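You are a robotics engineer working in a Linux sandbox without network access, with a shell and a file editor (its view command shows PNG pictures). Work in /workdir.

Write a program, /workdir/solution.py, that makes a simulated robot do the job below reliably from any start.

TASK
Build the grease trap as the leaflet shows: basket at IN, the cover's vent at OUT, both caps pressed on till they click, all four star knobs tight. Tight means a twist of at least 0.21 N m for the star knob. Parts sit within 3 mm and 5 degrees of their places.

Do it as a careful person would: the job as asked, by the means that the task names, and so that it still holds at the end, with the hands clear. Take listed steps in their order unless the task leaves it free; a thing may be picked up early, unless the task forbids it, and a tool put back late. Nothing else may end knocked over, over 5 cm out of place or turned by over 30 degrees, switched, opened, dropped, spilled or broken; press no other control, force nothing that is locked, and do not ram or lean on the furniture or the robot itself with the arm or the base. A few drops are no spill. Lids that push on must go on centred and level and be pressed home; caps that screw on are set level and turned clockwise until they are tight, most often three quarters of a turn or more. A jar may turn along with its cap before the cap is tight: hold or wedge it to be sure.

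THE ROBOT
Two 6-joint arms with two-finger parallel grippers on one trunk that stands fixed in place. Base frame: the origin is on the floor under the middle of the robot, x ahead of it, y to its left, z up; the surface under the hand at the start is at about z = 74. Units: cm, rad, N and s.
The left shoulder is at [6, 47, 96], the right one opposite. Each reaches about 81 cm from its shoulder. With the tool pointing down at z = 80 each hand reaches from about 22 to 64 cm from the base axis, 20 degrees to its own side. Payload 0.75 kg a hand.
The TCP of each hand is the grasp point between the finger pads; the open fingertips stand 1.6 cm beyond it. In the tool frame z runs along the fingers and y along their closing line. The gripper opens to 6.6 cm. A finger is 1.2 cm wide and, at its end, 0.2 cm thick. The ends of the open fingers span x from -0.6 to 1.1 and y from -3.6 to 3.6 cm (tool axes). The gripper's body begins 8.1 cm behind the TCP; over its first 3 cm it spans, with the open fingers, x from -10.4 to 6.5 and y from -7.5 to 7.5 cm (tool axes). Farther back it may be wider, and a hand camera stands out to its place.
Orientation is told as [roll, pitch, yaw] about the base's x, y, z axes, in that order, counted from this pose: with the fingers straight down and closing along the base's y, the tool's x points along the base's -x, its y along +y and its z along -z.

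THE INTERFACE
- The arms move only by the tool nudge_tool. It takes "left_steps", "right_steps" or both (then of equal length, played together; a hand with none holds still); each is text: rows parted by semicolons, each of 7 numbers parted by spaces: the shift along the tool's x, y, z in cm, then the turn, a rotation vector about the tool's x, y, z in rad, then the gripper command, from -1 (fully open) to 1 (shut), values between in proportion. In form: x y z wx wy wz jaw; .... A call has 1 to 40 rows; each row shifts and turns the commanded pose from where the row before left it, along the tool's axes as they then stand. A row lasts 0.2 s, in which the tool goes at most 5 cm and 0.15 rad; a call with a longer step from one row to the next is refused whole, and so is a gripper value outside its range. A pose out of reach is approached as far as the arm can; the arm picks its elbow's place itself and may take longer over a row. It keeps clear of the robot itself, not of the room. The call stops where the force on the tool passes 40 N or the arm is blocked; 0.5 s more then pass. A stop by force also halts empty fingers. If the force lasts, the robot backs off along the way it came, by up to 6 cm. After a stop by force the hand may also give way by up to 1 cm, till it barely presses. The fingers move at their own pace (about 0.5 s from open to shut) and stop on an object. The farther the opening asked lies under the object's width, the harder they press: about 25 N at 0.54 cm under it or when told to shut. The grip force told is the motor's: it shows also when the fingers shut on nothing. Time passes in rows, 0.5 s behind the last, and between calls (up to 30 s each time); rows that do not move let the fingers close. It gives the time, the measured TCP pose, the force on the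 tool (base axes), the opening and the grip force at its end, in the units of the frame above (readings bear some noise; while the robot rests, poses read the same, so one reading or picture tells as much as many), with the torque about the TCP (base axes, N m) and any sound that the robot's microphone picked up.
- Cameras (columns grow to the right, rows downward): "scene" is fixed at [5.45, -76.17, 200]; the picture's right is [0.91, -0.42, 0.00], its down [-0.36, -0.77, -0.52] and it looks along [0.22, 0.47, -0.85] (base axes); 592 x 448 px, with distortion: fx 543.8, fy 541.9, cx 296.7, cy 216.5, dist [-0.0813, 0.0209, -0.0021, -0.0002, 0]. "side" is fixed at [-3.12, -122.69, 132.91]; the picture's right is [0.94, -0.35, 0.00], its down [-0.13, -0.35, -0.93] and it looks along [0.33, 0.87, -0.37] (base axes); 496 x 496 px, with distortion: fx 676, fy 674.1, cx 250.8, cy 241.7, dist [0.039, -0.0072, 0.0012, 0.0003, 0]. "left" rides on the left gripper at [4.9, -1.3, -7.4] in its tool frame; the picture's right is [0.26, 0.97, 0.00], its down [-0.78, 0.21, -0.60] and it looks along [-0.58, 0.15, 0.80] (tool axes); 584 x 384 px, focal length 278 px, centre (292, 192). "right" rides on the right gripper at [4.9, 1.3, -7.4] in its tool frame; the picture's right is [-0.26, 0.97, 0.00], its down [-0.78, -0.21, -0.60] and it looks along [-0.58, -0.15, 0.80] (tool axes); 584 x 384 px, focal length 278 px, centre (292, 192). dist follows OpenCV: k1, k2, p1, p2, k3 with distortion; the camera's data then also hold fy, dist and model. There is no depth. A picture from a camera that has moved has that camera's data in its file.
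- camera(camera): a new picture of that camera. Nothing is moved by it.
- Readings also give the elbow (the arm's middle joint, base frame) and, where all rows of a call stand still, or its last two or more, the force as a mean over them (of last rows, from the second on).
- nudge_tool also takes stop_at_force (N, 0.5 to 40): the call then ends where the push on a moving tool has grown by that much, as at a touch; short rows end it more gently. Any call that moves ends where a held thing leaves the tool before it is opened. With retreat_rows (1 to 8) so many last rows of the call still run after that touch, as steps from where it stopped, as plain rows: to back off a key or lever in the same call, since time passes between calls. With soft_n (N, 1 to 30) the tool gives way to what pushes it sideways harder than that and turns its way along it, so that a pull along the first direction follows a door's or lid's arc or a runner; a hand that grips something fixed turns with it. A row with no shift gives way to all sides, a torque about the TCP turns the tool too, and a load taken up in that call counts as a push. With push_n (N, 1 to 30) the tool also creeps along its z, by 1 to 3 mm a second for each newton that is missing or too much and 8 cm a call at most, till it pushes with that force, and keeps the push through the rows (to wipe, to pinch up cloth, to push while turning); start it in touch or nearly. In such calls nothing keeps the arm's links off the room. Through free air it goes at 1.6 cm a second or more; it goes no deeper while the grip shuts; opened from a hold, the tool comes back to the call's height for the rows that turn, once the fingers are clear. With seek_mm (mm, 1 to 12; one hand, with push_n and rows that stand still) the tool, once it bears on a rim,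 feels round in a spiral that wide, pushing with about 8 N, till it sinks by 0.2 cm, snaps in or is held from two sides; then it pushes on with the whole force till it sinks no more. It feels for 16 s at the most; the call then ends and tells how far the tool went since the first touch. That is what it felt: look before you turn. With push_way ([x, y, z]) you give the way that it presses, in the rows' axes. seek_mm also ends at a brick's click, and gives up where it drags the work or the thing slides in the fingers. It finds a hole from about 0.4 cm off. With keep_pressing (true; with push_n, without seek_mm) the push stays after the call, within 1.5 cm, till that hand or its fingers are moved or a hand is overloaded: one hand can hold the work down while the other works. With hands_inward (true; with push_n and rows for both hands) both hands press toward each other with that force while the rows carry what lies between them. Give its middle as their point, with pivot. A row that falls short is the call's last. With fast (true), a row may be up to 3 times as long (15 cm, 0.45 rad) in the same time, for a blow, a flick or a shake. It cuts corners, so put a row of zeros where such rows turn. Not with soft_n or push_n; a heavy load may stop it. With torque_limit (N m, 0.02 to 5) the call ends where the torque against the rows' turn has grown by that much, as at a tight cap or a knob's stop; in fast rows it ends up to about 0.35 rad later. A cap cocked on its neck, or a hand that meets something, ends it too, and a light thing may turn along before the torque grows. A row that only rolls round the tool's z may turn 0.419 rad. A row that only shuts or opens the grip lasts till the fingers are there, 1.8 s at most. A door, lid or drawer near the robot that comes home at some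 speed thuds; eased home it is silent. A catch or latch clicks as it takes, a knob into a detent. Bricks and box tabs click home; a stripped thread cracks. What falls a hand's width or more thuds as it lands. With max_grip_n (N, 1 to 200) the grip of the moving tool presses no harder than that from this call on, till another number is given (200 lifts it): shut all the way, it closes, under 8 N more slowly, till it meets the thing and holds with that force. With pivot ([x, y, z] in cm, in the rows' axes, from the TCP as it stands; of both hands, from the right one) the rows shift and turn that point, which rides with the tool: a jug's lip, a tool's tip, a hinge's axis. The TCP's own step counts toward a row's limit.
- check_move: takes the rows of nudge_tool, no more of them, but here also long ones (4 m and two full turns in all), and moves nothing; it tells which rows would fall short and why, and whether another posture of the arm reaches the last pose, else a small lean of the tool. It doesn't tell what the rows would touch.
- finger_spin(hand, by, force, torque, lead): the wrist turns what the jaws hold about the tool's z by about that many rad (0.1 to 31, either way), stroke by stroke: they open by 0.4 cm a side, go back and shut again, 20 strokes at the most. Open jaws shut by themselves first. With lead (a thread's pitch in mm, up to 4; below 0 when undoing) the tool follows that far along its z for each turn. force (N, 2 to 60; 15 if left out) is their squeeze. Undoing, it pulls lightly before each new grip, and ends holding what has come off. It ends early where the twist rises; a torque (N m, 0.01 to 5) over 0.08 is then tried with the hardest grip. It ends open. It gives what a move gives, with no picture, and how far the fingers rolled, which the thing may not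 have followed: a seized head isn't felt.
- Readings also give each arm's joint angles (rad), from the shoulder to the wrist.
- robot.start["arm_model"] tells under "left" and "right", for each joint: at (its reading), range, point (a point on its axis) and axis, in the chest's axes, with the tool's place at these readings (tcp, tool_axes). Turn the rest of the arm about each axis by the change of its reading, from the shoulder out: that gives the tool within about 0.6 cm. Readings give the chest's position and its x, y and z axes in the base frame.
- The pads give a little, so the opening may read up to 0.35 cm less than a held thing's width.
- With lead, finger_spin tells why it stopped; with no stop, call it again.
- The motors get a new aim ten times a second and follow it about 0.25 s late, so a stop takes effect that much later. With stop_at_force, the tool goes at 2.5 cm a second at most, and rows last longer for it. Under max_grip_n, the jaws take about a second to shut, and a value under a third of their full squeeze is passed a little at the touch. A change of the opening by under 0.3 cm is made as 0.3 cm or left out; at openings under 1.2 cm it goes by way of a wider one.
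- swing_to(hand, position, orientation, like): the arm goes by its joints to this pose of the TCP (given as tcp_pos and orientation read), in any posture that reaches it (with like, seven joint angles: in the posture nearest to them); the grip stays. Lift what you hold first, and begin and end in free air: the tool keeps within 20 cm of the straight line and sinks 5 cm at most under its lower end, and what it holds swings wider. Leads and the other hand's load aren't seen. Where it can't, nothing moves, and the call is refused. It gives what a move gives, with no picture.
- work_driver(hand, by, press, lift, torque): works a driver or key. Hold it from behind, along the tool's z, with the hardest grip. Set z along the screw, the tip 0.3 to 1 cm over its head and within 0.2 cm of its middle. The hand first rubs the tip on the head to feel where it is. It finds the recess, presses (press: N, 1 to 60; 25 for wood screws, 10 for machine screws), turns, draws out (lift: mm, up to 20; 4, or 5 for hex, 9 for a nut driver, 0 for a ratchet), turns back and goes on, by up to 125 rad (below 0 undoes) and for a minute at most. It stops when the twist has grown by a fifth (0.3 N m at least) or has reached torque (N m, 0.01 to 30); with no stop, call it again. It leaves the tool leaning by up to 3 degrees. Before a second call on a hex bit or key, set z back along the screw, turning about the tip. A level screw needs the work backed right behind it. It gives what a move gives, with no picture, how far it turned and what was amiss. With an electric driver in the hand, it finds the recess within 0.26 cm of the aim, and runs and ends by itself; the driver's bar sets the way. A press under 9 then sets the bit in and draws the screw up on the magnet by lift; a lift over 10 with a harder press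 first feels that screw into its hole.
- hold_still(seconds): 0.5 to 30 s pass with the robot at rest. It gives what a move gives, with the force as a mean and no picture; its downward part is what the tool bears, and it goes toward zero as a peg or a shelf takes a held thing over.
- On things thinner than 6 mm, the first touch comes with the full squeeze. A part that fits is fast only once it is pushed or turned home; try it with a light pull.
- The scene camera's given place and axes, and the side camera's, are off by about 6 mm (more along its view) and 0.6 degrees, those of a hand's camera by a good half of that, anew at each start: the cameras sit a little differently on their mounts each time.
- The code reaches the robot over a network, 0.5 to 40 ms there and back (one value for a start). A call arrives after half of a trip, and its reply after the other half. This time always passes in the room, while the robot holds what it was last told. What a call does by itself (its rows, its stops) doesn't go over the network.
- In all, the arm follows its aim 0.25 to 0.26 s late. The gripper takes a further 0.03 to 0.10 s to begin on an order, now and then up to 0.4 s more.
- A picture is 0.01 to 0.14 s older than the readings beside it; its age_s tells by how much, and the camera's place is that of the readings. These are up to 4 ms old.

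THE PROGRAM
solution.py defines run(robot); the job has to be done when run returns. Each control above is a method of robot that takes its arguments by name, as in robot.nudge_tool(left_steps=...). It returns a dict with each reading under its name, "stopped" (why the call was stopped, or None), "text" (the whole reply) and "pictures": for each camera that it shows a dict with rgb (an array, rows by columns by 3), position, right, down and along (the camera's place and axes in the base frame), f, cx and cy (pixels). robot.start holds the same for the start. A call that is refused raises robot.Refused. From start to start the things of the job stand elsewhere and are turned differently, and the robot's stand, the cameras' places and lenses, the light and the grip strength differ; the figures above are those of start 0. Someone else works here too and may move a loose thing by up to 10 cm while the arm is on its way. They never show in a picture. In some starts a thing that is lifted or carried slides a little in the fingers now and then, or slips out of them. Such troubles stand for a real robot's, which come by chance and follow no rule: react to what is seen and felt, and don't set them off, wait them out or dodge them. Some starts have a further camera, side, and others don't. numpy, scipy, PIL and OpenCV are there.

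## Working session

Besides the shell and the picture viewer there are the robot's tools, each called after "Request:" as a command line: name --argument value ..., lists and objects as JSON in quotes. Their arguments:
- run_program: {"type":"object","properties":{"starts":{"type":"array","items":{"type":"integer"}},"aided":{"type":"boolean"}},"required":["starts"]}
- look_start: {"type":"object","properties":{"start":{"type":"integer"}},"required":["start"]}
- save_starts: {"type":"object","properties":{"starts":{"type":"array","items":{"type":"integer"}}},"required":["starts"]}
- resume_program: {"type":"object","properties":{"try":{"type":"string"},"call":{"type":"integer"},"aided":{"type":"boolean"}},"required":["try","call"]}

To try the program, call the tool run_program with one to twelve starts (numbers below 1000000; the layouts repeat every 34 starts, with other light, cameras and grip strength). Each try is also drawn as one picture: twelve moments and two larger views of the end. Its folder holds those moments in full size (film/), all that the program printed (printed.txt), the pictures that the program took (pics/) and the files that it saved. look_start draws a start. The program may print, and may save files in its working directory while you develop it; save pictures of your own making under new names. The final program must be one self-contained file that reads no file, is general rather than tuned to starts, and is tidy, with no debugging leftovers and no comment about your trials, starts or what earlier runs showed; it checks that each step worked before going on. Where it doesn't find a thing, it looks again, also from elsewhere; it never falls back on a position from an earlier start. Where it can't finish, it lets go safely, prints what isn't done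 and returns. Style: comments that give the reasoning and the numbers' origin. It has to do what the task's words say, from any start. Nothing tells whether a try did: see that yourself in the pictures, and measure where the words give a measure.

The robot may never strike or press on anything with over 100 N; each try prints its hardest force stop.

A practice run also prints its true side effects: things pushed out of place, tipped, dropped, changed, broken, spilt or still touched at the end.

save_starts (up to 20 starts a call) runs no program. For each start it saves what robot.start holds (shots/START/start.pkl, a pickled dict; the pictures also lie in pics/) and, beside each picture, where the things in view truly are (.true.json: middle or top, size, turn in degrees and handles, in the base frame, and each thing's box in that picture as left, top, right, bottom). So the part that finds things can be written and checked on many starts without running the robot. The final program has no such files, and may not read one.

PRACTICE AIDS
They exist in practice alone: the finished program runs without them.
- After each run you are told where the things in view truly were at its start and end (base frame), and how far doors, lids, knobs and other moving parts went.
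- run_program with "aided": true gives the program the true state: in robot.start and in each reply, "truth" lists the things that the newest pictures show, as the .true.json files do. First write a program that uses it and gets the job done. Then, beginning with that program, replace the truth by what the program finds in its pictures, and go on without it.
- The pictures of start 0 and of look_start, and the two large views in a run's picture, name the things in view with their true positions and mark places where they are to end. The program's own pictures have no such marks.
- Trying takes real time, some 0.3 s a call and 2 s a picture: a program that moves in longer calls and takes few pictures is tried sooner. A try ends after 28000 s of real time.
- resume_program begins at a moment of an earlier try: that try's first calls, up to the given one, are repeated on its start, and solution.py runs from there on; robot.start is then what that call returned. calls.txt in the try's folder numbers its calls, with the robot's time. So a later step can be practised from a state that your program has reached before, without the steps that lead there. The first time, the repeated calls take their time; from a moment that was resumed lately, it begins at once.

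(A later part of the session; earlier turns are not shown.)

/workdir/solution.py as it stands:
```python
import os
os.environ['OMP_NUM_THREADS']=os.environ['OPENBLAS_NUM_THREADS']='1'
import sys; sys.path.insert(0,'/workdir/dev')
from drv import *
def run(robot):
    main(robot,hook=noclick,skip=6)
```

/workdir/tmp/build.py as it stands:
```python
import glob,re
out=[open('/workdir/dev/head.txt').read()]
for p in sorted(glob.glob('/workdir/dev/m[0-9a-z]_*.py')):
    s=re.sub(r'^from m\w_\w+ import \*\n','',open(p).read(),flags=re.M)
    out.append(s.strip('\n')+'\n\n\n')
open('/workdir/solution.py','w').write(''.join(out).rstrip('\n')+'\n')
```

```bash
cd /workdir && export OMP_NUM_THREADS=1 && python tmp/build.py && cp solution.py tmp/sol_v5.py && rm -rf tmp/dev_bak13 && cp -r dev tmp/dev_bak13 && wc solution.py && awk 'length>120{print FILENAME": "FNR}' solution.py; (python -m pyflakes solution.py 2>/dev/null || echo "no pyflakes"); python - <<'EOF'
import ast,re,collections
src=open('/workdir/solution.py').read(); t=ast.parse(src)
names=collections.Counter(re.findall(r'[A-Za-z_]\w*',src))
defs=[n.name for n in ast.walk(t) if isinstance(n,(ast.FunctionDef,ast.ClassDef))]
tops=[x.id for n in t.body if isinstance(n,ast.Assign) for tg in n.targets for x in ast.walk(tg) if isinstance(x,ast.Name)]
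imps=[(a.asname or a.name) for n in t.body if isinstance(n,(ast.Import,ast.ImportFrom)) for a in n.names]
attrs={n.attr for n in ast.walk(t) if isinstance(n,ast.Attribute) and isinstance(n.ctx,ast.Store)}
print('unused',[d for d in set(defs+tops+imps)|attrs if names[d]<2])
print(re.findall(r'.*(?:open\(|pickle|truth|trial|start \d|debug).*',src))
EOF
sed -n 1,470p solution.py
```

```text
  2794  19184 151379 solution.py
no pyflakes
unused []
['    def reopen(self):', '            self.reopen()']
"""Build the grease trap as its leaflet shows.

The arms first calibrate themselves on the tank and find the kit by laying measured shapes on their cameras'
pictures. For each step of the leaflet the tank is drawn to where the arms reach it, one hand brings the part
while the other one's camera watches, and the result is checked by sight, sound or twist before going on.
"""
import re
from copy import copy
from itertools import chain as concat, product
from types import SimpleNamespace

import cv2
import numpy as np
from scipy.linalg import block_diag
from scipy.ndimage import binary_fill_holes
from scipy.spatial import ConvexHull
from scipy.spatial.transform import Rotation


class Setback(Exception):
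    """A step went wrong in a way that another try may mend."""


# A picture that shows nothing, or a choice among no candidates, comes up as one of the latter two.
MISHAPS = (Setback, ValueError, IndexError)


# ======================================================================================
# Rigid motions. A pose is a 4 x 4 matrix; lengths are in cm.
# ======================================================================================
X, Y, Z = np.eye(3)
DEG = np.pi / 180


def rot(vector):
    return cv2.Rodrigues(np.asarray(vector, float))[0]


def rotvec(R):
    return Rotation.from_matrix(R[:3, :3]).as_rotvec()


def frame(R=np.eye(3), p=(0, 0, 0)):
    T = np.eye(4)
    T[:3, :3], T[:3, 3] = R, p
    return T


def shift(*p):
    return frame(p=np.ravel(p))


def turn(vector, about=(0, 0, 0)):
    R = rot(vector)
    return frame(R, about - R @ about)


def inv(T):
    return frame(T[:3, :3].T, -T[:3, :3].T @ T[:3, 3])


def apply(T, points):
    return np.asarray(points) @ T[:3, :3].T + T[:3, 3]


def unit(v):
    return v / (np.linalg.norm(v, axis=-1, keepdims=True) + 1e-12)


def norm(v):
    return float(np.linalg.norm(v))


def wrap(angle, period=2 * np.pi):
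    return (angle + period / 2) % period - period / 2


def flat(x, y, z, yaw):
    """The pose of a thing that stands level."""
    return frame(rot(Z * yaw), (x, y, z))


def yaw_of(T):
    return np.arctan2(T[1, 0], T[0, 0])


def tilt_of(T):
    return np.arccos(np.clip(T[2, 2], -1, 1))


def moved(T, step):
    """T shifted by step[:3] and turned by step[3:] about its own origin, in the outer axes."""
    return frame(rot(step[3:]) @ T[:3, :3], T[:3, 3] + step[:3])


def step_to(A, B):
    """The step with moved(A, step) == B."""
    return np.r_[B[:3, 3] - A[:3, 3], rotvec(B[:3, :3] @ A[:3, :3].T)]


def spread(xy, z, tilt, yaw):
    """Covariance of a pose from its standard deviations in cm and degrees."""
    return np.diag(np.array([xy, xy, z, tilt * DEG, tilt * DEG, yaw * DEG]) ** 2)


def in_axes(cov, R):
    """A pose covariance told along the columns of R, in the outer axes."""
    B = np.kron(np.eye(2), R[:3, :3])
    return B @ cov @ B.T


# ======================================================================================
# Shapes: unions of convex solids, with the edges that a camera can see on them.
# ======================================================================================


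class Solid:
    """The convex body between two outlines whose corners answer each other."""

    def __init__(self, a, b, drawn=True):
        a, b = self.ends = np.array(a, float), np.array(b, float)
        self.corners = np.vstack([a, b])
        planes = ConvexHull(self.corners).equations
        self.planes = planes[np.unique(planes.round(5) + 0.0, axis=0, return_index=True)[1]]
        self.lines = [*zip(a, b), *zip(a, np.roll(a, -1, 0)), *zip(b, np.roll(b, -1, 0))] if drawn else []
        self.rings, self.barrel = [], None

    def at(self, T):
        """A copy at another pose, which has to leave the axes of its rings as they are."""
        solid = Solid(*apply(T, self.ends))
        solid.lines = [apply(T, line) for line in self.lines]
        solid.rings = [(apply(T, middle), *rest) for middle, *rest in self.rings]
        solid.barrel = self.barrel and (*apply(T, self.barrel[:2]), self.barrel[2])
        return solid


def prism(outline, axis, lo, hi, drawn=True):
    """An outline drawn out along x, y or z (0, 1, 2) and told in the other axes: (y, z), (z, x) or (x, y)."""
    order = np.argsort([(axis + 1) % 3, (axis + 2) % 3, axis])
    return Solid(*(np.c_[outline, np.full(len(outline), h)][:, order] for h in (lo, hi)), drawn)


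def box(x0, x1, y0, y1, z0, z1, drawn=True):
    return prism([(x0, y0), (x1, y0), (x1, y1), (x0, y1)], 2, z0, z1, drawn)


def pipe(middle, axis, lo, hi, radius, bore=None):
    """A round solid. It shows its end circles and, as the view has it, two lines of outline."""
    angles = np.arange(12) * np.pi / 6
    solid = prism(middle + radius * np.c_[np.cos(angles), np.sin(angles)], axis, lo, hi, drawn=False)
    ends = [end.mean(0) for end in solid.ends]
    solid.rings = [(end, axis, r) for end in ends for r in (radius, bore) if r]
    solid.barrel = (*ends, radius)
    return solid


class Shape:
    """Solids, and flat marks on them (lines and rings), sampled every `pitch` cm along their edges."""

    def __init__(self, solids, pitch, lines=(), rings=()):
        self.solids, self.pitch, self.lines, self.rings = solids, pitch, lines, rings
        self.planes = np.vstack([s.planes for s in solids]).astype(np.float32)
        self.first = np.cumsum([0] + [len(s.planes) for s in solids[:-1]])
        self.corners = np.vstack([s.corners for s in solids])
        self.middle = (self.corners.min(0) + self.corners.max(0)) / 2
        self.half = np.ptp(self.corners, axis=0) / 2
        self.radius = np.linalg.norm(self.corners - self.middle, axis=1).max()
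        self.barrels = [s.barrel for s in solids if s.barrel]
        edges = [line for s in solids for line in s.lines]
        lines = edges + list(lines)
        counts = [max(1, round(norm(np.subtract(b, a)) / pitch)) for a, b in lines]
        points, tangents = [], []
        for (a, b), n in zip(lines, counts):
            along = np.subtract(b, a)
            points.append(a + np.outer((np.arange(n) + 0.5) / n, along))
            tangents.append(np.tile(unit(along), (n, 1)))
        for middle, axis, radius in [ring for s in solids for ring in s.rings] + list(rings):
            u, v = np.eye(3)[[(axis + 1) % 3, (axis + 2) % 3]]
            angles = np.linspace(0, 2 * np.pi, 32 if radius > 0.6 else 10, endpoint=False)[:, None]
            points.append(middle + radius * (np.cos(angles) * u + np.sin(angles) * v))
            tangents.append(np.cos(angles) * v - np.sin(angles) * u)
        points, tangents = np.vstack(points), np.vstack(tangents)
        creases = self.find_creases(points, tangents, sum(counts[:len(edges)]))
        self.points, self.tangents = points[creases], tangents[creases]

    def find_creases(self, points, tangents, count):
        """Where solids join flush or overlap, their edges are none of the whole shape."""
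        u = unit(np.cross(tangents, [0.31, 0.57, 0.76]))
        v = np.cross(tangents, u)
        inside = sum((self.depth(points + 0.02 * (np.cos(a) * u + np.sin(a) * v)) > 0).astype(int)
                     for a in np.arange(24) * np.pi / 12 + 0.05)
        keep = (inside != 12) & (inside < 23)
        keep[count:] = inside[count:] < 23
        return keep

    def heights(self, points):
        return points.astype(np.float32) @ self.planes[:, :3].T + self.planes[:, 3]

    def depth(self, points):
        """How deep points lie in the shape; outside, minus (at most) their distance from it."""
        return -np.concatenate([np.maximum.reduceat(self.heights(part), self.first, axis=1).min(1)
                                for part in np.array_split(points, len(points) // 2000 + 1)])

    def entry(self, eye, points, grow=0.0):
        """For the rays from eye (0) through points (1): where each first meets the shape, else inf."""
        start = self.heights(eye[None]) - np.float32(grow)
        slope = (points - eye).astype(np.float32) @ self.planes[:, :3].T
        slope[slope == 0] = 1e-9
        at = -start / slope
        enter = np.maximum.reduceat(np.where(slope < 0, at, 0), self.first, axis=1)
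        leave = np.minimum.reduceat(np.where(slope > 0, at, np.inf), self.first, axis=1)
        return np.where(enter < leave, enter, np.inf).min(1)

    def edges(self, eye):
        """All edge samples and their tangents for a camera at eye, hidden ones included."""
        points, tangents = [self.points], [self.tangents]
        for a, b, radius in self.barrels:
            along = unit(b - a)
            out = eye - a - along * ((eye - a) @ along)
            cos = min(radius / (norm(out) + 1e-9), 1.0)
            n = max(2, round(norm(b - a) / self.pitch + 0.01))
            for sign in (-1, 1):
                side = radius * (cos * unit(out) + sign * np.sqrt(1 - cos * cos) * np.cross(along, unit(out)))
                points.append(a + side + np.outer((np.arange(n) + 0.5) / n, b - a))
                tangents.append(np.tile(along, (n, 1)))
        return np.vstack(points), np.vstack(tangents)


def joined(parts, pitch):
    """One shape out of several, each given as (shape, pose)."""
    return Shape([solid.at(T) for shape, T in parts for solid in shape.solids], pitch,
                 [apply(T, line) for shape, T in parts for line in shape.lines],
                 [(apply(T, middle), *rest) for shape, T in parts for middle, *rest in shape.rings])


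# ======================================================================================
# The kit. All sizes were measured by fitting these shapes to close pictures of the parts.
# Each frame has z up when the part is built in, and x along the flow, from IN to OUT.
# ======================================================================================
BOTH = (-1, 1)
TABLE = 74.0
STAND = TABLE + 0.2                             # the height of the tank's frame
RIM = 12.8                                      # top of the tank's walls and flanges
FLOOR = 0.3                                     # the walls are as thick
RIBS = 2.9                                      # from one plate's slot to the next
SLOTS = -4.0 + RIBS * np.arange(4)
CRADLE = -8.5
NOTCH = 12.85                                   # middle of the end walls
STUDS = [(x, y) for x in (-10.0, 10.0) for y in (-8.9, 8.9)]
STUD_TOP = 14.2
FITTINGS = ("inlet pipe", "outlet tee")
RISER = -3.25                                   # the tee's upright pipe, from its plate
VENT = 9.6
LID = 0.5                                       # thickness of the cover


def tank_shape():
    solids, lines = [box(-13, 13, -8, 8, 0, FLOOR), box(7.43, 11.8, -0.3, 0.3, FLOOR, 1.45)], []
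    solids += [pipe(stud, 2, RIM, STUD_TOP, 0.29) for stud in STUDS]
    for s in BOTH:
        solids += [box(-13, 13, s * 7.7, s * 8, FLOOR, RIM), box(-13, 13, s * 8, s * 9.88, RIM - 0.4, RIM),
                   box(s * 12.7, s * 13, -7.7, 7.7, FLOOR, 7)]
        lines.append(((-13, s * 8, RIM), (13, s * 8, RIM)))        # the seam between wall and flange
        for u in BOTH:
            solids.append(prism([(u * 1.85, 7), (u * 7.7, 7), (u * 7.7, RIM), (u * 2.1, RIM), (u * 1.85, 12.4)],
                                0, s * 12.7, s * 13))
            for x in SLOTS:                                        # ribs, flared at the top
                a, b = x + u * 0.3, x + u * 0.55
                solids += [prism(outline, 1, s * 7.1, s * 7.7) for outline in (
                    [(FLOOR, a), (11.9, a), (11.9, b), (FLOOR, b)],
                    [(11.9, a), (12.66, a + u * 0.22), (12.66, a + u * 0.32), (11.9, b)])]
        lean = s * np.array([0, 0.62, 0.74, 0.3])                  # the cradle's walls form a funnel
        heights = (FLOOR, 1.95, 1.95, FLOOR)
        solids += [prism(list(zip(heights, CRADLE + s * 3.02 + lean)), 1, -4.03, 4.03),
                   prism(list(zip(s * 5.63 + lean, heights)), 0, CRADLE - 2.5, CRADLE + 2.5)]
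    return Shape(solids, 0.8, lines)


def basket_shape():
    solids = [box(-2.9, 2.9, -5.5, 5.5, 0, 0.25), box(-0.6, 0.6, -5.5, 5.5, 10.7, 11.8)]
    for s in BOTH:
        solids += [box(s * 2.65, s * 2.9, -5.5, 5.5, 0.25, 6), box(-2.65, 2.65, s * 5.25, s * 5.5, 0.25, 6),
                   box(-0.6, 0.6, s * 5.2, s * 5.5, 6, 10.7)]
    return Shape(solids, 0.4)


def plate_shape(low, high):
    """A baffle that is open between these heights."""
    solids = [box(-0.2, 0.2, s * 5.55, s * 7.55, low, high) for s in BOTH]
    solids += [box(-0.2, 0.2, -7.55, 7.55, a, b) for a, b in ((0, low), (high, 12.2)) if b > a]
    return Shape(solids, 0.4)


def fitting_shape(*inner):
    """A plate with a groove for the tank's wall and a stub outside (+x), and what it has inside."""
    cheeks = [prism([(0, s * 0.55), (6.4, s * 0.55), (6.4, s * 0.21), (0.5, s * 0.21), (0, s * 0.47)], 1, -2.6, 2.6)
              for s in BOTH]
    return Shape([box(-0.21, 0.21, -1.8, 1.8, 0.6, 6.4), *cheeks, pipe((0, 2.6), 0, 0.55, 2.6, 1.6, 1.38), *inner],
                 0.25)


def cover_shape():
    solids = [box(-13, 13, -9.9, 9.9, 0, LID), box(-4.45, 4.45, -0.68, 0.68, 3.0, 4.05),
              *(box(s * 3.05, s * 4.15, -0.6, 0.6, LID, 3.0) for s in BOTH),
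              pipe((VENT, 0), 2, LID, 0.85, 1.5), pipe((VENT, 0), 2, 0.85, 1.85, 1.02, 0.72)]
    label = [(-6.05, -6.53, LID), (6.05, -6.53, LID), (6.05, -3.5, LID), (-6.05, -3.5, LID)]
    return Shape(solids, 0.5, list(zip(label, np.roll(label, 1, 0))),
                 [(np.array([*stud, LID]), 2, 0.35) for stud in STUDS])


def closed_tank_shape():
    hull = Shape([box(-13, 13, -8, 8, 0, RIM), box(-13, 13, -9.88, 9.88, RIM - 0.4, RIM),
                  *(pipe(stud, 2, RIM, STUD_TOP, 0.29) for stud in STUDS)], 0.5)
    return joined([(cover_shape(), shift(RIM * Z)), (hull, np.eye(4))], 0.5)


def knob_shape():
    lobes = np.array([(1.56, 0.05), (1.43, 0.25), (0.95, 0.55), (-0.95, 0.55), (-1.43, 0.25), (-1.56, 0.05)])
    lobes = np.vstack([lobes, -lobes])
    solids = [prism(lobes @ rot(Z * k * np.pi / 3)[:2, :2], 2, 0.52, 1.6) for k in range(3)]
    for solid in solids:                        # the lobes are rounded: only their upper and lower edges show
        del solid.lines[:len(lobes)]
    return Shape(solids + [pipe((0, 0), 2, 0, 0.52, 0.7)], 0.15, rings=[(1.6 * Z, 2, 0.31)])


def rack_shape():
    """The board with the four plate slots and the two notched stands for the pipes."""
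    solids = [box(-13, 13, -16, 16, 0, 0.8)]
    solids += [box(x + s * 0.4, x + s * 0.8, -0.5, 15.5, 0.8, 2.8) for x in RACK_SLOTS for s in BOTH]
    for x, notch, top in ((-8.0, 2.6, 6.3), (7.25, 6.4, 10.25)):
        solids.append(box(x - 0.15, x + 0.15, -12.4, -5.6, 0.8, notch))
        solids += [box(x - 0.15, x + 0.15, -9 + s * 1.85, -9 + s * 3.4, notch, top) for s in BOTH]
    return Shape(solids, 0.5)


RACK_SLOTS = (-10.55, -6.95, -3.35, 0.25)
SHAPES = {
    "tank": tank_shape(),
    "basket": basket_shape(),
    "weir plate": plate_shape(7.15, 10.2),
    "scum plate": plate_shape(0, 3.5),
    "inlet pipe": fitting_shape(pipe((0, 2.6), 0, -2.6, -0.55, 1.6, 1.38)),
    "outlet tee": fitting_shape(pipe((0, 2.6), 0, -1.8, -0.55, 1.6), pipe((RISER, 0), 2, -4.8, 4.6, 1.6, 1.38)),
    "rodding cap": Shape([pipe((0, 0), 2, 0.7, 2.3, 1.83), pipe((0, 0), 2, 0, 0.7, 1.3)], 0.2),
    "cover": cover_shape(),
    "closed tank": closed_tank_shape(),
    "stud": Shape([pipe((0, 0), 2, 0, 0.76, 0.29)], 0.1, rings=[(0.9 * Z, 2, 0.19)]),       # the end above the cover
    "star knob": knob_shape(),
    "vent cap": Shape([pipe((0, 0), 2, 0, 1.6, 1.42)], 0.2, rings=[(0 * Z, 2, 1.05)]),
    "rack": rack_shape(),
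    "board": Shape([box(-14, 14, -16, 16, 0, 0.8)], 0.8),
}


# ======================================================================================
# Seeing: a shape's pose is found by laying its edges on the edges of a picture.
# ======================================================================================


class View:
    """One picture, free of distortion, with the pose of its camera (x right, y down, z along)."""

    def __init__(self, picture, pose=None):
        rgb = np.ascontiguousarray(picture["rgb"])
        self.f = np.array([picture["f"], picture.get("fy", picture["f"])])
        self.centre = np.array([picture["cx"], picture["cy"]]) - 0.5      # pixel i spans i to i + 1
        if "dist" in picture:
            K = np.array([[self.f[0], 0, self.centre[0]], [0, self.f[1], self.centre[1]], [0, 0, 1]])
            rgb = cv2.undistort(rgb, K, np.array(picture["dist"], float))
        self.rgb = rgb.astype(np.float32)
        self.size = np.array(rgb.shape[1::-1])
        told = frame(np.c_[picture["right"], picture["down"], picture["along"]], picture["position"])
        self.pose = frame(rot(rotvec(told)), told[:3, 3]) if pose is None else pose
        self.free = np.ones(rgb.shape[:2], bool)        # False where the fingers are
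        self.arm = self.colours = None
        self.cast = np.zeros(3)                         # what camera and light add to the logs of red, green and blue
        # Colour gradients at twice the resolution, as a share of the brightness around them, so that
        # edges count alike in light and shade.
        fine = cv2.GaussianBlur(cv2.resize(self.rgb, None, fx=2, fy=2, interpolation=cv2.INTER_CUBIC), (0, 0), 1.2)
        gx, gy = (cv2.Sobel(fine, cv2.CV_32F, *d, ksize=1) for d in ((1, 0), (0, 1)))
        mean = np.full((1, 3), 1 / 3, np.float32)
        self.tensor = cv2.merge([cv2.transform(g, mean) for g in (gx * gx, gx * gy, gy * gy)])
        self.light = cv2.GaussianBlur(cv2.transform(self.rgb, mean), (0, 0), 3) + 40

    def project(self, points):
        local = apply(inv(self.pose), points)
        return local[..., :2] / np.maximum(local[..., 2:], 0.5) * self.f + self.centre

    def rays(self, pixels):
        pixels = np.asarray(pixels, float)
        local = np.concatenate([(pixels - self.centre) / self.f, np.ones(pixels.shape[:-1] + (1,))], -1)
        return local @ self.pose[:3, :3].T

    def on_plane(self, pixels, z):
        rays = self.rays(pixels)
        return self.pose[:3, 3] + rays * (z - self.pose[2, 3]) / np.minimum(rays[..., 2:], -1e-3)

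    def shows(self, pixels, rim=3):
        inside = ((pixels >= rim) & (pixels < self.size - 1 - rim)).all(-1)
        index = np.clip(np.rint(pixels), 0, self.size - 1).astype(int)
        return inside & self.free[index[..., 1], index[..., 0]]

    def silhouette(self, bodies):
        """The pixels that convex bodies cover, each given by its corners."""
        mask = np.zeros(self.free.shape, np.uint8)
        for corners in bodies:
            if ((corners - self.pose[:3, 3]) @ self.pose[:3, 2]).max() > 0.5:
                cv2.fillConvexPoly(mask, cv2.convexHull(np.rint(self.project(corners)).astype(np.int32)), 1)
        return mask

    def blank(self, bodies, rim):
        self.free &= cv2.dilate(self.silhouette(bodies), np.ones((2 * rim + 1, 2 * rim + 1), np.uint8)) == 0

    def blank_balls(self, balls):
        depth = (balls[:, :3] - self.pose[:3, 3]) @ self.pose[:3, 2]
        free = self.free.astype(np.uint8)
        for ball, pixel, z in zip(balls, self.project(balls[:, :3]), depth):
            if z > ball[3] + 1:
                cv2.circle(free, np.rint(pixel).astype(int).tolist(), int(self.f[0] * ball[3] / z) + 2, 0, -1)
        self.free = free > 0

    def hidden(self, points, things, grow=0.0):
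        """Which points lie behind one of the things, given as (shape, pose)."""
        eye = self.pose[:3, 3]
        rays = points - eye
        length = np.linalg.norm(rays, axis=1)
        hidden = np.zeros(len(points), bool)
        for shape, T in things:
            to = apply(T, shape.middle) - eye
            along = np.clip(rays @ to / length, 0, length)
            near = np.flatnonzero(~hidden & (to @ to - 2 * along * (rays @ to) / length + along ** 2
                                             < (shape.radius + abs(grow)) ** 2))
            if len(near):
                back = inv(T)
                met = shape.entry(apply(back, eye), apply(back, points[near]), grow)
                hidden[near] = met < 1 - max(grow, 0) * 3 / length[near]
        return hidden

    def visible_edges(self, shape, T, others=()):
        """Indices into shape.edges of the samples that the picture should show."""
        points, tangents = shape.edges(apply(inv(T), self.pose[:3, 3]))
        points, tangents = apply(T, points), tangents @ T[:3, :3].T
        rays = points - self.pose[:3, 3]
        index = np.flatnonzero(self.shows(self.project(points)) & (rays @ self.pose[:3, 2] > 2)
                               & (np.abs((unit(rays) * tangents).sum(1)) < 0.97))
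        index = index[~self.hidden(points[index], [(shape, T)], -0.012)]
        index = index[~self.hidden(points[index], others, 0.05)]
        return index, points[index], tangents[index]

    def normals(self, points, tangents):
        """Pixels of edge samples, their normals there, and the move along these for a cm in space."""
        pixels = self.project(points)
        along = unit(self.project(points + 0.01 * tangents) - pixels)
        normals = np.c_[along[:, 1], -along[:, 0]]
        depth = (points - self.pose[:3, 3]) @ self.pose[:3, 2]
        local = np.c_[normals * self.f, -(normals * (pixels - self.centre)).sum(1)] / depth[:, None]
        return pixels, normals, local @ self.pose[:3, :3].T

    def peaks(self, pixels, normals, reach):
        """Edges of the picture that cross the normals: strength (0 to 1) and offset, per half pixel."""
        offsets = np.arange(-2 * reach - 1, 2 * reach + 2) / 2
        at = (pixels[:, None] + offsets[:, None] * normals[:, None]).astype(np.float32)
        side = np.c_[-normals[:, 1], normals[:, 0]].astype(np.float32)[:, None]
        tensor = sum(cv2.remap(self.tensor, 2 * (at + s * side) + 0.5, None, cv2.INTER_LINEAR)
                     for s in (-1.2, 0, 1.2)) / 3
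        nx, ny = normals.T.astype(np.float32)
        across = (tensor * np.c_[nx * nx, 2 * nx * ny, ny * ny][:, None]).sum(2)
        lengthwise = tensor[..., 0] + tensor[..., 2] - across
        slope = np.sqrt(np.maximum(across, 0))
        before, here, after = slope[:, :-2], slope[:, 1:-1], slope[:, 2:]
```

Request:
run_program --starts '[283,284,285,286,287,288,289,290,291,292,293,294]' --aided false

```text
start 283: the program ran to its end; ended at 2309 s after 1045 calls; force stops 0; side effects: none; picture: runs/063_start283/film.png
truly, at the start (base frame, cm): grease trap tank middle [59.1, -7.9, 81.2], turned 1.0 degrees; strainer basket middle [60.8, -45.1, 80.7], turned 79.0 degrees; weir plate middle [62.4, -28.4, 80.9], turned -94.0 degrees; scum plate middle [61.9, -35.6, 80.9], turned -94.0 degrees; weir plate middle [62.2, -32.0, 80.9], turned -94.0 degrees; scum plate middle [61.6, -39.2, 80.9], turned -94.0 degrees; inlet pipe middle [45.8, -29.6, 79.2], turned -94.0 degrees; outlet tee middle [42.0, -64.0, 76.3], turned 132.0 degrees; grease trap cover middle [69.6, 23.9, 76.8], turned -108.0 degrees; rodding cap middle [40.7, 21.1, 75.9], turned -21.0 degrees; star knob middle [55.1, 44.5, 74.8], turned 61.0 degrees; star knob middle [41.6, 44.1, 74.8], turned -75.0 degrees; star knob middle [48.9, 29.3, 75.6], turned 154.0 degrees; star knob middle [42.6, 33.8, 75.6], turned -70.0 degrees; vent cap middle [46.6, 12.3, 75.6], turned 28.0 degrees; lid board middle [55.1, 25.0, 74.4], turned -90.0 degrees
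truly, at the end (base frame, cm): grease trap tank middle [42.6, -6.9, 81.2], turned 87.0 degrees; strainer basket middle [42.1, -15.4, 80.3], turned 87.0 degrees; weir plate middle [42.4, -10.9, 80.5], turned -93.0 degrees; scum plate middle [42.8, -2.1, 80.5], turned -93.0 degrees; weir plate middle [42.6, -5.0, 80.5], turned -93.0 degrees; scum plate middle [42.4, -8.0, 80.5], turned -93.0 degrees; inlet pipe middle [42.0, -19.7, 83.6], turned -93.0 degrees; outlet tee middle [43.2, 4.8, 81.2], turned 87.0 degrees; grease trap cover middle [42.7, -6.7, 89.0], turned 87.0 degrees; rodding cap middle [43.1, 2.7, 85.4], turned -163.0 degrees; star knob middle [51.0, -17.3, 88.3], turned 145.0 degrees; star knob middle [34.3, 3.6, 88.3], turned -138.0 degrees; star knob middle [52.0, 2.7, 88.3], turned 27.0 degrees; star knob middle [33.2, -16.4, 88.3], turned -61.0 degrees; vent cap middle [43.2, 2.8, 88.7], turned 161.0 degrees
The grease trap is built.

start 284: the program ran to its end; ended at 2417 s after 1115 calls; force stops 0; side effects: none; picture: runs/063_start284/film.png
truly, at the start (base frame, cm): grease trap tank middle [55.1, -7.7, 81.2], turned -92.0 degrees; strainer basket middle [62.5, -56.8, 80.3], turned -60.0 degrees; weir plate middle [62.5, -28.4, 80.9], turned -90.0 degrees; scum plate middle [62.5, -35.6, 80.9], turned -90.0 degrees; weir plate middle [62.5, -32.0, 80.9], turned -90.0 degrees; scum plate middle [62.5, -39.2, 80.9], turned -90.0 degrees; inlet pipe middle [46.0, -30.9, 79.2], turned -90.0 degrees; outlet tee middle [48.1, -49.7, 80.3], turned 126.0 degrees; grease trap cover middle [60.5, 25.0, 76.8], turned -90.0 degrees; rodding cap middle [43.0, 19.7, 75.9], turned 68.0 degrees; star knob middle [44.9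, 37.1, 75.6], turned 174.0 degrees; star knob middle [46.4, 43.7, 74.8], turned 105.0 degrees; star knob middle [45.6, 31.9, 75.6], turned 174.0 degrees; star knob middle [41.3, 29.4, 75.6], turned 180.0 degrees; vent cap middle [39.7, 10.2, 75.2], turned 8.0 degrees
truly, at the end (base frame, cm): grease trap tank middle [45.2, -9.1, 81.2], turned 97.0 degrees; strainer basket middle [46.2, -17.7, 80.3], turned 97.0 degrees; weir plate middle [45.1, -7.3, 80.5], turned 97.0 degrees; scum plate middle [44.6, -4.4, 80.5], turned 97.0 degrees; weir plate middle [45.7, -13.1, 80.5], turned 97.0 degrees; scum plate middle [45.3, -10.2, 80.5], turned 97.0 degrees; inlet pipe middle [46.7, -21.9, 83.6], turned -83.0 degrees; outlet tee middle [43.7, 2.5, 81.2], turned 98.0 degrees; grease trap cover middle [45.1, -9.1, 89.0], turned 98.0 degrees; rodding cap middle [43.9, 0.4, 85.4], turned 59.0 degrees; star knob middle [52.7, 1.9, 88.3], turned 65.0 degrees; star knob middle [55.2, -17.9, 88.3], turned -145.0 degrees; star knob middle [35.1, -0.3, 88.3], turned 94.0 degrees; star knob middle [37.6, -20.1, 88.3], turned -126.0 degrees; vent cap middle [43.9, 0.4, 88.7], turned -4.0 degrees
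The grease trap is built.

start 285: the program ran to its end; ended at 2212 s after 976 calls; force stops 0; side effects: none; picture: runs/063_start285/film.png
truly, at the start (base frame, cm): grease trap tank middle [48.4, -7.4, 81.2], turned -5.0 degrees; strainer basket middle [59.8, -48.4, 80.7], turned 162.0 degrees; weir plate middle [52.2, -28.1, 80.9], turned -91.0 degrees; scum plate middle [52.0, -35.3, 80.9], turned -91.0 degrees; weir plate middle [52.1, -31.7, 80.9], turned -91.0 degrees; scum plate middle [52.0, -38.9, 80.9], turned -91.0 degrees; inlet pipe middle [35.6, -30.3, 79.2], turned -91.0 degrees; outlet tee middle [50.0, -49.6, 77.7], turned 13.0 degrees; grease trap cover middle [49.9, 24.6, 76.8], turned -92.0 degrees; rodding cap middle [34.1, 21.2, 75.9], turned 4.0 degrees; star knob middle [40.7, 44.9, 74.8], turned -142.0 degrees; star knob middle [31.7, 43.9, 74.8], turned 118.0 degrees; star knob middle [36.0, 30.7, 75.6], turned -173.0 degrees; star knob middle [30.9, 29.7, 75.6], turned 178.0 degrees; vent cap middle [33.5, 14.2, 75.6], turned 178.0 degrees; lid board middle [44.4, 24.8, 74.4], turned -92.0 degrees
truly, at the end (base frame, cm): grease trap tank middle [40.5, -6.3, 81.2], turned 123.0 degrees; strainer basket middle [45.3, -13.4, 80.3], turned -57.0 degrees; weir plate middle [42.8, -9.7, 80.5], turned 123.0 degrees; scum plate middle [38.0, -2.3, 80.5], turned -57.0 degrees; weir plate middle [39.6, -4.7, 80.5], turned -57.0 degrees; scum plate middle [41.1, -7.2, 80.5], turned 123.0 degrees; inlet pipe middle [47.6, -17.1, 83.6], turned 123.0 degrees; outlet tee middle [34.2, 3.5, 81.2], turned 124.0 degrees; grease trap cover middle [40.5, -6.3, 89.0], turned 123.0 degrees; rodding cap middle [35.4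, 1.8, 85.4], turned -140.0 degrees; star knob middle [42.6, 6.9, 88.3], turned 61.0 degrees; star knob middle [38.5, -19.5, 88.3], turned 170.0 degrees; star knob middle [53.4, -9.9, 88.3], turned 153.0 degrees; star knob middle [27.6, -2.7, 88.3], turned -127.0 degrees; vent cap middle [35.2, 1.7, 88.7], turned 151.0 degrees
The grease trap is built.

start 286: the program ran to its end; ended at 2288 s after 1010 calls; force stops 0; side effects: none; picture: runs/063_start286/film.png
truly, at the start (base frame, cm): grease trap tank middle [45.8, -1.7, 81.2], turned -102.0 degrees; strainer basket middle [64.7, -45.3, 80.7], turned -107.0 degrees; weir plate middle [57.1, -23.0, 80.9], turned -91.0 degrees; scum plate middle [57.0, -30.2, 80.9], turned -91.0 degrees; weir plate middle [57.1, -26.6, 80.9], turned -91.0 degrees; scum plate middle [57.0, -33.8, 80.9], turned -91.0 degrees; inlet pipe middle [40.6, -25.3, 79.2], turned -91.0 degrees; outlet tee middle [46.9, -53.1, 76.8], turned 33.0 degrees; grease trap cover middle [60.3, 28.8, 76.8], turned 166.0 degrees; rodding cap middle [37.5, 25.5, 75.9], turned 180.0 degrees; star knob middle [42.5, 41.0, 75.6], turned 180.0 degrees; star knob middle [33.0, 41.0, 75.1], turned -90.0 degrees; star knob middle [42.5, 34.4, 75.6], turned 180.0 degrees; star knob middle [34.2, 31.1, 75.6], turned -73.0 degrees; vent cap middle [36.1, 16.7, 75.6], turned -72.0 degrees; lid board middle [50.0, 30.0, 74.4], turned -90.0 degrees
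truly, at the end (base frame, cm): grease trap tank middle [44.2, -1.3, 81.2], turned 136.0 degrees; strainer basket middle [50.5, -7.2, 80.3], turned -44.0 degrees; weir plate middle [47.1, -4.2, 80.5], turned -44.0 degrees; scum plate middle [40.8, 2.0, 80.5], turned -44.0 degrees; weir plate middle [42.8, -0.1, 80.5], turned -44.0 degrees; scum plate middle [45.0, -2.1, 80.5], turned -44.0 degrees; inlet pipe middle [53.6, -10.2, 83.6], turned -44.0 degrees; outlet tee middle [35.8, 6.8, 81.2], turned 135.0 degrees; grease trap cover middle [44.3, -1.3, 89.0], turned 136.0 degrees; rodding cap middle [37.3, 5.3, 85.4], turned 8.0 degrees; star knob middle [45.2, -14.7, 88.3], turned -109.0 degrees; star knob middle [30.8, -0.8, 88.3], turned 161.0 degrees; star knob middle [57.6, -1.8, 88.3], turned -47.0 degrees; star knob middle [43.2, 12.0, 88.3], turned -109.0 degrees; vent cap middle [37.4, 5.3, 88.7], turned 168.0 degrees
The grease trap is built.

start 287: the program ran to its end; ended at 2282 s after 1066 calls; force stops 0; side effects: none; picture: runs/063_start287/film.png
truly, at the start (base frame, cm): grease trap tank middle [49.1, -3.8, 81.2], turned 165.0 degrees; strainer basket middle [67.5, -42.2, 80.6], turned -102.0 degrees; weir plate middle [57.5, -23.4, 80.9], turned -90.0 degrees; scum plate middle [57.5, -30.6, 80.9], turned -90.0 degrees; weir plate middle [57.5, -27.0, 80.9], turned -90.0 degrees; scum plate middle [57.5, -34.2, 80.9], turned -90.0 degrees; inlet pipe middle [41.0, -25.9, 79.2], turned -90.0 degrees; outlet tee middle [50.0, -53.6, 76.3], turned -151.0 degrees; grease trap cover middle [55.3, 28.9, 76.8], turned -92.0 degrees; rodding cap middle [34.0, 26.6, 75.9], turned 36.0 degrees; star knob middle [44.8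, 49.2, 74.8], turned 86.0 degrees; star knob middle [37.4, 49.1, 74.8], turned -154.0 degrees; star knob middle [41.7, 30.9, 75.6], turned 126.0 degrees; star knob middle [39.2, 39.8, 75.6], turned -90.0 degrees; vent cap middle [40.4, 14.9, 75.4], turned -129.0 degrees; lid board middle [49.9, 29.1, 74.4], turned -92.0 degrees
truly, at the end (base frame, cm): grease trap tank middle [48.5, -1.8, 81.2], turned 101.0 degrees; strainer basket middle [50.1, -10.3, 80.3], turned 101.0 degrees; weir plate middle [48.1, 0.0, 80.5], turned 101.0 degrees; scum plate middle [47.6, 2.9, 80.5], turned 101.0 degrees; weir plate middle [49.2, -5.8, 80.5], turned 101.0 degrees; scum plate middle [48.6, -2.9, 80.5], turned 101.0 degrees; inlet pipe middle [51.1, -14.4, 83.6], turned 102.0 degrees; outlet tee middle [46.2, 9.7, 81.2], turned 101.0 degrees; grease trap cover middle [48.5, -1.8, 89.0], turned 101.0 degrees; rodding cap middle [46.6, 7.6, 85.4], turned -148.0 degrees; star knob middle [55.3, 9.8, 88.3], turned -18.0 degrees; star knob middle [37.8, 6.3, 88.3], turned 94.0 degrees; star knob middle [59.2, -9.8, 88.3], turned -115.0 degrees; star knob middle [41.8, -13.3, 88.3], turned 8.0 degrees; vent cap middle [46.6, 7.6, 88.7], turned -107.0 degrees
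The grease trap is built.

start 288: the program ran to its end; ended at 2126 s after 960 calls; force stops 0; side effects: none; picture: runs/063_start288/film.png
truly, at the start (base frame, cm): grease trap tank middle [44.8, 5.1, 81.2], turned -86.0 degrees; strainer basket middle [59.9, -35.8, 80.7], turned -142.0 degrees; weir plate middle [52.5, -13.4, 80.9], turned -90.0 degrees; scum plate middle [52.5, -20.6, 80.9], turned -90.0 degrees; weir plate middle [52.5, -17.0, 80.9], turned -90.0 degrees; scum plate middle [52.5, -24.2, 80.9], turned -90.0 degrees; inlet pipe middle [36.0, -15.9, 79.2], turned -90.0 degrees; outlet tee middle [28.8, -35.4, 76.8], turned 92.0 degrees; grease trap cover middle [50.5, 40.0, 76.8], turned -90.0 degrees; rodding cap middle [32.5, 35.5, 75.9], turned 180.0 degrees; star knob middle [36.3, 59.4, 74.8], turned -79.0 degrees; star knob middle [29.7, 58.6, 74.8], turned 65.0 degrees; star knob middle [36.6, 47.5, 75.6], turned 176.0 degrees; star knob middle [29.3, 44.1, 75.6], turned -38.0 degrees; vent cap middle [31.5, 28.4, 75.6], turned 179.0 degrees; lid board middle [45.0, 40.0, 74.4], turned -90.0 degrees
truly, at the end (base frame, cm): grease trap tank middle [38.9, 8.0, 81.2], turned -172.0 degrees; strainer basket middle [47.4, 9.3, 80.3], turned -172.0 degrees; weir plate middle [42.8, 8.6, 80.5], turned -172.0 degrees; scum plate middle [34.3, 7.1, 80.5], turned -172.0 degrees; weir plate middle [37.2, 7.6, 80.5], turned -172.0 degrees; scum plate middle [40.0, 8.2, 80.5], turned -172.0 degrees; inlet pipe middle [51.6, 9.8, 83.6], turned -172.0 degrees; outlet tee middle [27.4, 6.3, 81.2], turned -172.0 degrees; grease trap cover middle [38.9, 8.0, 89.0], turned -172.0 degrees; rodding cap middle [29.5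, 6.6, 85.4], turned -66.0 degrees; star knob middle [47.6, 18.2, 88.3], turned -172.0 degrees; star knob middle [27.8, 15.3, 88.3], turned 8.0 degrees; star knob middle [30.3, -2.3, 88.3], turned -27.0 degrees; star knob middle [50.1, 0.6, 88.3], turned 129.0 degrees; vent cap middle [29.4, 6.6, 88.7], turned 157.0 degrees
The grease trap is built.

start 289: the program ran to its end; ended at 2214 s after 1057 calls; force stops 0; side effects: none; picture: runs/063_start289/film.png
truly, at the start (base frame, cm): grease trap tank middle [49.5, -6.6, 81.2], turned -48.0 degrees; strainer basket middle [59.6, -56.9, 79.9], turned 89.0 degrees; weir plate middle [52.5, -28.4, 80.9], turned -90.0 degrees; scum plate middle [52.5, -35.6, 80.9], turned -90.0 degrees; weir plate middle [52.5, -32.0, 80.9], turned -90.0 degrees; scum plate middle [52.5, -39.2, 80.9], turned -90.0 degrees; inlet pipe middle [36.0, -30.9, 79.2], turned -90.0 degrees; outlet tee middle [35.7, -62.4, 76.8], turned -89.0 degrees; grease trap cover middle [56.0, 25.2, 76.8], turned 3.0 degrees; rodding cap middle [34.8, 20.5, 75.9], turned -112.0 degrees; star knob middle [38.7, 42.3, 74.8], turned 99.0 degrees; star knob middle [31.5, 45.0, 74.8], turned -148.0 degrees; star knob middle [37.5, 29.4, 75.6], turned 180.0 degrees; star knob middle [31.3, 29.4, 75.6], turned 180.0 degrees; vent cap middle [36.4, 13.7, 75.6], turned 168.0 degrees; lid board middle [45.0, 25.0, 74.4], turned -90.0 degrees
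truly, at the end (base frame, cm): grease trap tank middle [38.7, -6.1, 81.2], turned 121.0 degrees; strainer basket middle [43.2, -13.5, 80.3], turned -59.0 degrees; weir plate middle [40.8, -9.6, 80.5], turned 121.0 degrees; scum plate middle [36.2, -2.1, 80.5], turned 121.0 degrees; weir plate middle [37.9, -4.5, 80.5], turned 121.0 degrees; scum plate middle [39.3, -7.0, 80.5], turned 121.0 degrees; inlet pipe middle [45.3, -17.2, 83.6], turned 121.0 degrees; outlet tee middle [32.8, 4.0, 81.2], turned 121.0 degrees; grease trap cover middle [38.8, -6.1, 89.0], turned 121.0 degrees; rodding cap middle [33.9, 2.2, 85.4], turned 142.0 degrees; star knob middle [51.5, -10.2, 88.3], turned -127.0 degrees; star knob middle [26.0, -2.0, 88.3], turned 52.0 degrees; star knob middle [36.2, -19.2, 88.3], turned 19.0 degrees; star knob middle [41.3, 7.0, 88.3], turned 165.0 degrees; vent cap middle [34.0, 2.2, 88.7], turned 109.0 degrees
The grease trap is built.

start 290: the program ran to its end; ended at 2235 s after 1010 calls; force stops 0; side effects: none; picture: runs/063_start290/film.png
truly, at the start (base frame, cm): grease trap tank middle [43.2, 2.7, 81.2], turned 113.0 degrees; strainer basket middle [62.0, -38.9, 80.6], turned -134.0 degrees; weir plate middle [52.5, -18.4, 80.9], turned -90.0 degrees; scum plate middle [52.5, -25.6, 80.9], turned -90.0 degrees; weir plate middle [52.5, -22.0, 80.9], turned -90.0 degrees; scum plate middle [52.5, -29.2, 80.9], turned -90.0 degrees; inlet pipe middle [36.0, -20.9, 79.2], turned -90.0 degrees; outlet tee middle [35.4, -30.5, 77.7], turned -4.0 degrees; grease trap cover middle [57.7, 35.3, 76.8], turned 168.0 degrees; rodding cap middle [30.5, 31.4, 75.9], turned -104.0 degrees; star knob middle [37.5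, 46.0, 75.6], turned 180.0 degrees; star knob middle [35.5, 52.5, 74.8], turned -59.0 degrees; star knob middle [37.0, 38.2, 75.6], turned -34.0 degrees; star knob middle [31.3, 39.4, 75.6], turned 180.0 degrees; vent cap middle [34.5, 24.0, 75.6], turned 180.0 degrees; trap parts board middle [45.0, -28.9, 79.1], turned -90.0 degrees
truly, at the end (base frame, cm): grease trap tank middle [39.5, 0.4, 81.2], turned 128.0 degrees; strainer basket middle [44.9, -6.2, 80.3], turned -52.0 degrees; weir plate middle [42.0, -2.7, 80.5], turned -51.0 degrees; scum plate middle [36.5, 4.0, 80.5], turned -51.0 degrees; weir plate middle [38.3, 1.7, 80.5], turned -51.0 degrees; scum plate middle [40.2, -0.6, 80.5], turned -52.0 degrees; inlet pipe middle [47.5, -9.7, 83.6], turned -52.0 degrees; outlet tee middle [32.2, 9.5, 81.2], turned 129.0 degrees; grease trap cover middle [39.4, 0.4, 89.0], turned 129.0 degrees; rodding cap middle [33.6, 7.9, 85.4], turned -6.0 degrees; star knob middle [40.2, 13.8, 88.3], turned 131.0 degrees; star knob middle [38.7, -13.0, 88.3], turned 92.0 degrees; star knob middle [26.3, 2.7, 88.3], turned -84.0 degrees; star knob middle [52.7, -1.9, 88.3], turned -57.0 degrees; vent cap middle [33.4, 7.9, 88.7], turned 144.0 degrees
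The grease trap is built.

start 291: the program ran to its end; ended at 2166 s after 976 calls; force stops 0; side effects: none; picture: runs/063_start291/film.png
truly, at the start (base frame, cm): grease trap tank middle [49.7, -3.7, 81.2], turned -1.0 degrees; strainer basket middle [70.8, -43.4, 80.7], turned -169.0 degrees; weir plate middle [61.6, -23.7, 80.9], turned -85.0 degrees; scum plate middle [62.2, -30.9, 80.9], turned -85.0 degrees; weir plate middle [61.9, -27.3, 80.9], turned -85.0 degrees; scum plate middle [62.5, -34.5, 80.9], turned -85.0 degrees; inlet pipe middle [45.3, -27.5, 79.2], turned -85.0 degrees; outlet tee middle [47.6, -35.6, 77.6], turned 139.0 degrees; grease trap cover middle [69.8, 32.7, 76.8], turned 171.0 degrees; rodding cap middle [45.9, 23.7, 75.9], turned -177.0 degrees; star knob middle [53.8, 48.6, 74.8], turned -11.0 degrees; star knob middle [47.5, 47.5, 74.8], turned 97.0 degrees; star knob middle [47.5, 34.4, 75.6], turned 180.0 degrees; star knob middle [41.3, 34.4, 75.6], turned 180.0 degrees; vent cap middle [46.3, 15.2, 75.3], turned 66.0 degrees; lid board middle [55.0, 30.0, 74.4], turned -90.0 degrees
truly, at the end (base frame, cm): grease trap tank middle [46.2, -5.7, 81.2], turned 110.0 degrees; strainer basket middle [49.1, -13.9, 80.3], turned 110.0 degrees; weir plate middle [45.7, -4.0, 80.5], turned -70.0 degrees; scum plate middle [44.6, -1.3, 80.5], turned -70.0 degrees; weir plate middle [47.6, -9.5, 80.5], turned -71.0 degrees; scum plate middle [46.6, -6.8, 80.5], turned -70.0 degrees; inlet pipe middle [50.6, -17.8, 83.6], turned -70.0 degrees; outlet tee middle [42.3, 5.2, 81.2], turned 110.0 degrees; grease trap cover middle [46.2, -5.6, 89.0], turned 110.0 degrees; rodding cap middle [43.0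, 3.3, 85.4], turned -51.0 degrees; star knob middle [57.9, -12.2, 88.3], turned 102.0 degrees; star knob middle [51.3, 6.7, 88.3], turned -15.0 degrees; star knob middle [34.5, 0.7, 88.3], turned 109.0 degrees; star knob middle [41.2, -18.1, 88.3], turned -107.0 degrees; vent cap middle [43.0, 3.4, 88.7], turned -152.0 degrees
The grease trap is built.

start 292: the program ran to its end; ended at 2207 s after 996 calls; force stops 0; side effects: none; picture: runs/063_start292/film.png
truly, at the start (base frame, cm): grease trap tank middle [52.5, -4.2, 81.2], turned 25.0 degrees; strainer basket middle [61.2, -52.0, 79.9], turned -85.0 degrees; weir plate middle [57.5, -23.4, 80.9], turned -90.0 degrees; scum plate middle [57.5, -30.6, 80.9], turned -90.0 degrees; weir plate middle [57.5, -27.0, 80.9], turned -90.0 degrees; scum plate middle [57.5, -34.2, 80.9], turned -90.0 degrees; inlet pipe middle [41.0, -25.9, 79.2], turned -90.0 degrees; outlet tee middle [40.7, -50.4, 76.8], turned 143.0 degrees; grease trap cover middle [53.2, 31.3, 76.8], turned -87.0 degrees; rodding cap middle [34.9, 22.8, 75.9], turned 169.0 degrees; star knob middle [40.1, 49.0, 74.8], turned -88.0 degrees; star knob middle [34.6, 43.0, 75.6], turned -44.0 degrees; star knob middle [40.0, 35.0, 75.6], turned -177.0 degrees; star knob middle [35.2, 35.9, 75.6], turned -118.0 degrees; vent cap middle [38.4, 15.6, 75.3], turned -131.0 degrees; lid board middle [47.7, 31.0, 74.4], turned -87.0 degrees
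truly, at the end (base frame, cm): grease trap tank middle [43.2, -3.9, 81.2], turned 133.0 degrees; strainer basket middle [49.2, -10.2, 80.3], turned 133.0 degrees; weir plate middle [46.0, -6.9, 80.5], turned 133.0 degrees; scum plate middle [40.0, -0.5, 80.5], turned 133.0 degrees; weir plate middle [41.9, -2.6, 80.5], turned 133.0 degrees; scum plate middle [43.9, -4.7, 80.5], turned 133.0 degrees; inlet pipe middle [52.1, -13.3, 83.6], turned 133.0 degrees; outlet tee middle [35.2, 4.6, 81.2], turned 133.0 degrees; grease trap cover middle [43.3, -3.9, 89.0], turned 133.0 degrees; rodding cap middle [36.7, 3.1, 85.4], turned 79.0 degrees; star knob middle [56.6, -5.1, 88.3], turned 11.0 degrees; star knob middle [43.6, -17.3, 88.3], turned -139.0 degrees; star knob middle [29.9, -2.7, 88.3], turned 36.0 degrees; star knob middle [42.9, 9.5, 88.3], turned -178.0 degrees; vent cap middle [36.8, 3.1, 88.7], turned -179.0 degrees
The grease trap is built.

start 293: the program ran to its end; ended at 2194 s after 1001 calls; force stops 0; side effects: none; picture: runs/063_start293/film.png
truly, at the start (base frame, cm): grease trap tank middle [52.8, -0.4, 81.2], turned 176.0 degrees; strainer basket middle [68.0, -45.7, 80.4], turned 140.0 degrees; weir plate middle [55.7, -23.0, 80.9], turned -89.0 degrees; scum plate middle [55.9, -30.2, 80.9], turned -89.0 degrees; weir plate middle [55.8, -26.6, 80.9], turned -89.0 degrees; scum plate middle [55.9, -33.8, 80.9], turned -89.0 degrees; inlet pipe middle [39.2, -25.9, 79.2], turned -89.0 degrees; outlet tee middle [52.0, -39.6, 77.7], turned 12.0 degrees; grease trap cover middle [60.0, 30.1, 76.8], turned -64.0 degrees; rodding cap middle [34.6, 25.0, 75.9], turned 105.0 degrees; star knob middle [41.0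, 48.9, 74.8], turned -81.0 degrees; star knob middle [35.9, 39.0, 75.6], turned 75.0 degrees; star knob middle [42.5, 34.4, 75.6], turned 180.0 degrees; star knob middle [33.1, 31.2, 74.9], turned 57.0 degrees; vent cap middle [35.8, 17.5, 75.6], turned -47.0 degrees; lid board middle [50.0, 30.0, 74.4], turned -90.0 degrees
truly, at the end (base frame, cm): grease trap tank middle [42.9, -2.0, 81.2], turned 120.0 degrees; strainer basket middle [47.1, -9.4, 80.3], turned -60.0 degrees; weir plate middle [41.9, -0.4, 80.5], turned 120.0 degrees; scum plate middle [40.6, 2.1, 80.5], turned 120.0 degrees; weir plate middle [44.8, -5.5, 80.5], turned 120.0 degrees; scum plate middle [43.4, -3.0, 80.5], turned 120.0 degrees; inlet pipe middle [49.3, -13.2, 83.6], turned 120.0 degrees; outlet tee middle [37.0, 8.1, 81.2], turned 120.0 degrees; grease trap cover middle [42.8, -1.9, 89.0], turned 120.0 degrees; rodding cap middle [38.1, 6.3, 85.4], turned -64.0 degrees; star knob middle [40.1, -15.1, 88.3], turned 27.0 degrees; star knob middle [55.6, -6.2, 88.3], turned 53.0 degrees; star knob middle [45.6, 11.1, 88.3], turned 123.0 degrees; star knob middle [30.2, 2.3, 88.3], turned 114.0 degrees; vent cap middle [38.1, 6.4, 88.7], turned 177.0 degrees
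The grease trap is built.

start 294: the program ran to its end; ended at 2099 s after 956 calls; force stops 0; side effects: none; picture: runs/063_start294/film.png
truly, at the start (base frame, cm): grease trap tank middle [48.2, -8.2, 81.2], turned 25.0 degrees; strainer basket middle [55.3, -56.9, 80.3], turned -122.0 degrees; weir plate middle [52.5, -28.4, 80.9], turned -90.0 degrees; scum plate middle [52.5, -35.6, 80.9], turned -90.0 degrees; weir plate middle [52.5, -32.0, 80.9], turned -90.0 degrees; scum plate middle [52.5, -39.2, 80.9], turned -90.0 degrees; inlet pipe middle [36.0, -30.9, 79.2], turned -90.0 degrees; outlet tee middle [29.6, -42.1, 77.1], turned -167.0 degrees; grease trap cover middle [54.3, 24.4, 76.8], turned 60.0 degrees; rodding cap middle [33.8, 21.6, 75.9], turned 165.0 degrees; star knob middle [36.8, 35.5, 75.6], turned 179.0 degrees; star knob middle [36.1, 44.3, 74.8], turned -63.0 degrees; star knob middle [36.7, 28.9, 75.6], turned 179.0 degrees; star knob middle [31.2, 27.1, 75.6], turned -161.0 degrees; vent cap middle [34.2, 9.8, 75.3], turned 107.0 degrees; trap parts board middle [45.0, -38.9, 79.1], turned -90.0 degrees
truly, at the end (base frame, cm): grease trap tank middle [38.2, -9.9, 81.2], turned 111.0 degrees; strainer basket middle [41.2, -18.0, 80.3], turned 111.0 degrees; weir plate middle [39.7, -13.7, 80.5], turned 111.0 degrees; scum plate middle [36.4, -5.6, 80.5], turned 111.0 degrees; weir plate middle [37.4, -8.3, 80.5], turned 111.0 degrees; scum plate middle [38.7, -11.0, 80.5], turned 111.0 degrees; inlet pipe middle [42.8, -22.0, 83.6], turned 111.0 degrees; outlet tee middle [34.1, 1.0, 81.2], turned 111.0 degrees; grease trap cover middle [38.1, -10.0, 89.0], turned 111.0 degrees; rodding cap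 middle [34.8, -1.0, 85.4], turned -23.0 degrees; star knob middle [50.1, -16.1, 88.3], turned -42.0 degrees; star knob middle [33.4, -22.5, 88.3], turned 13.0 degrees; star knob middle [43.0, 2.6, 88.3], turned -7.0 degrees; star knob middle [26.3, -3.7, 88.3], turned -134.0 degrees; vent cap middle [34.8, -1.0, 88.7], turned 96.0 degrees
The grease trap is built.
```

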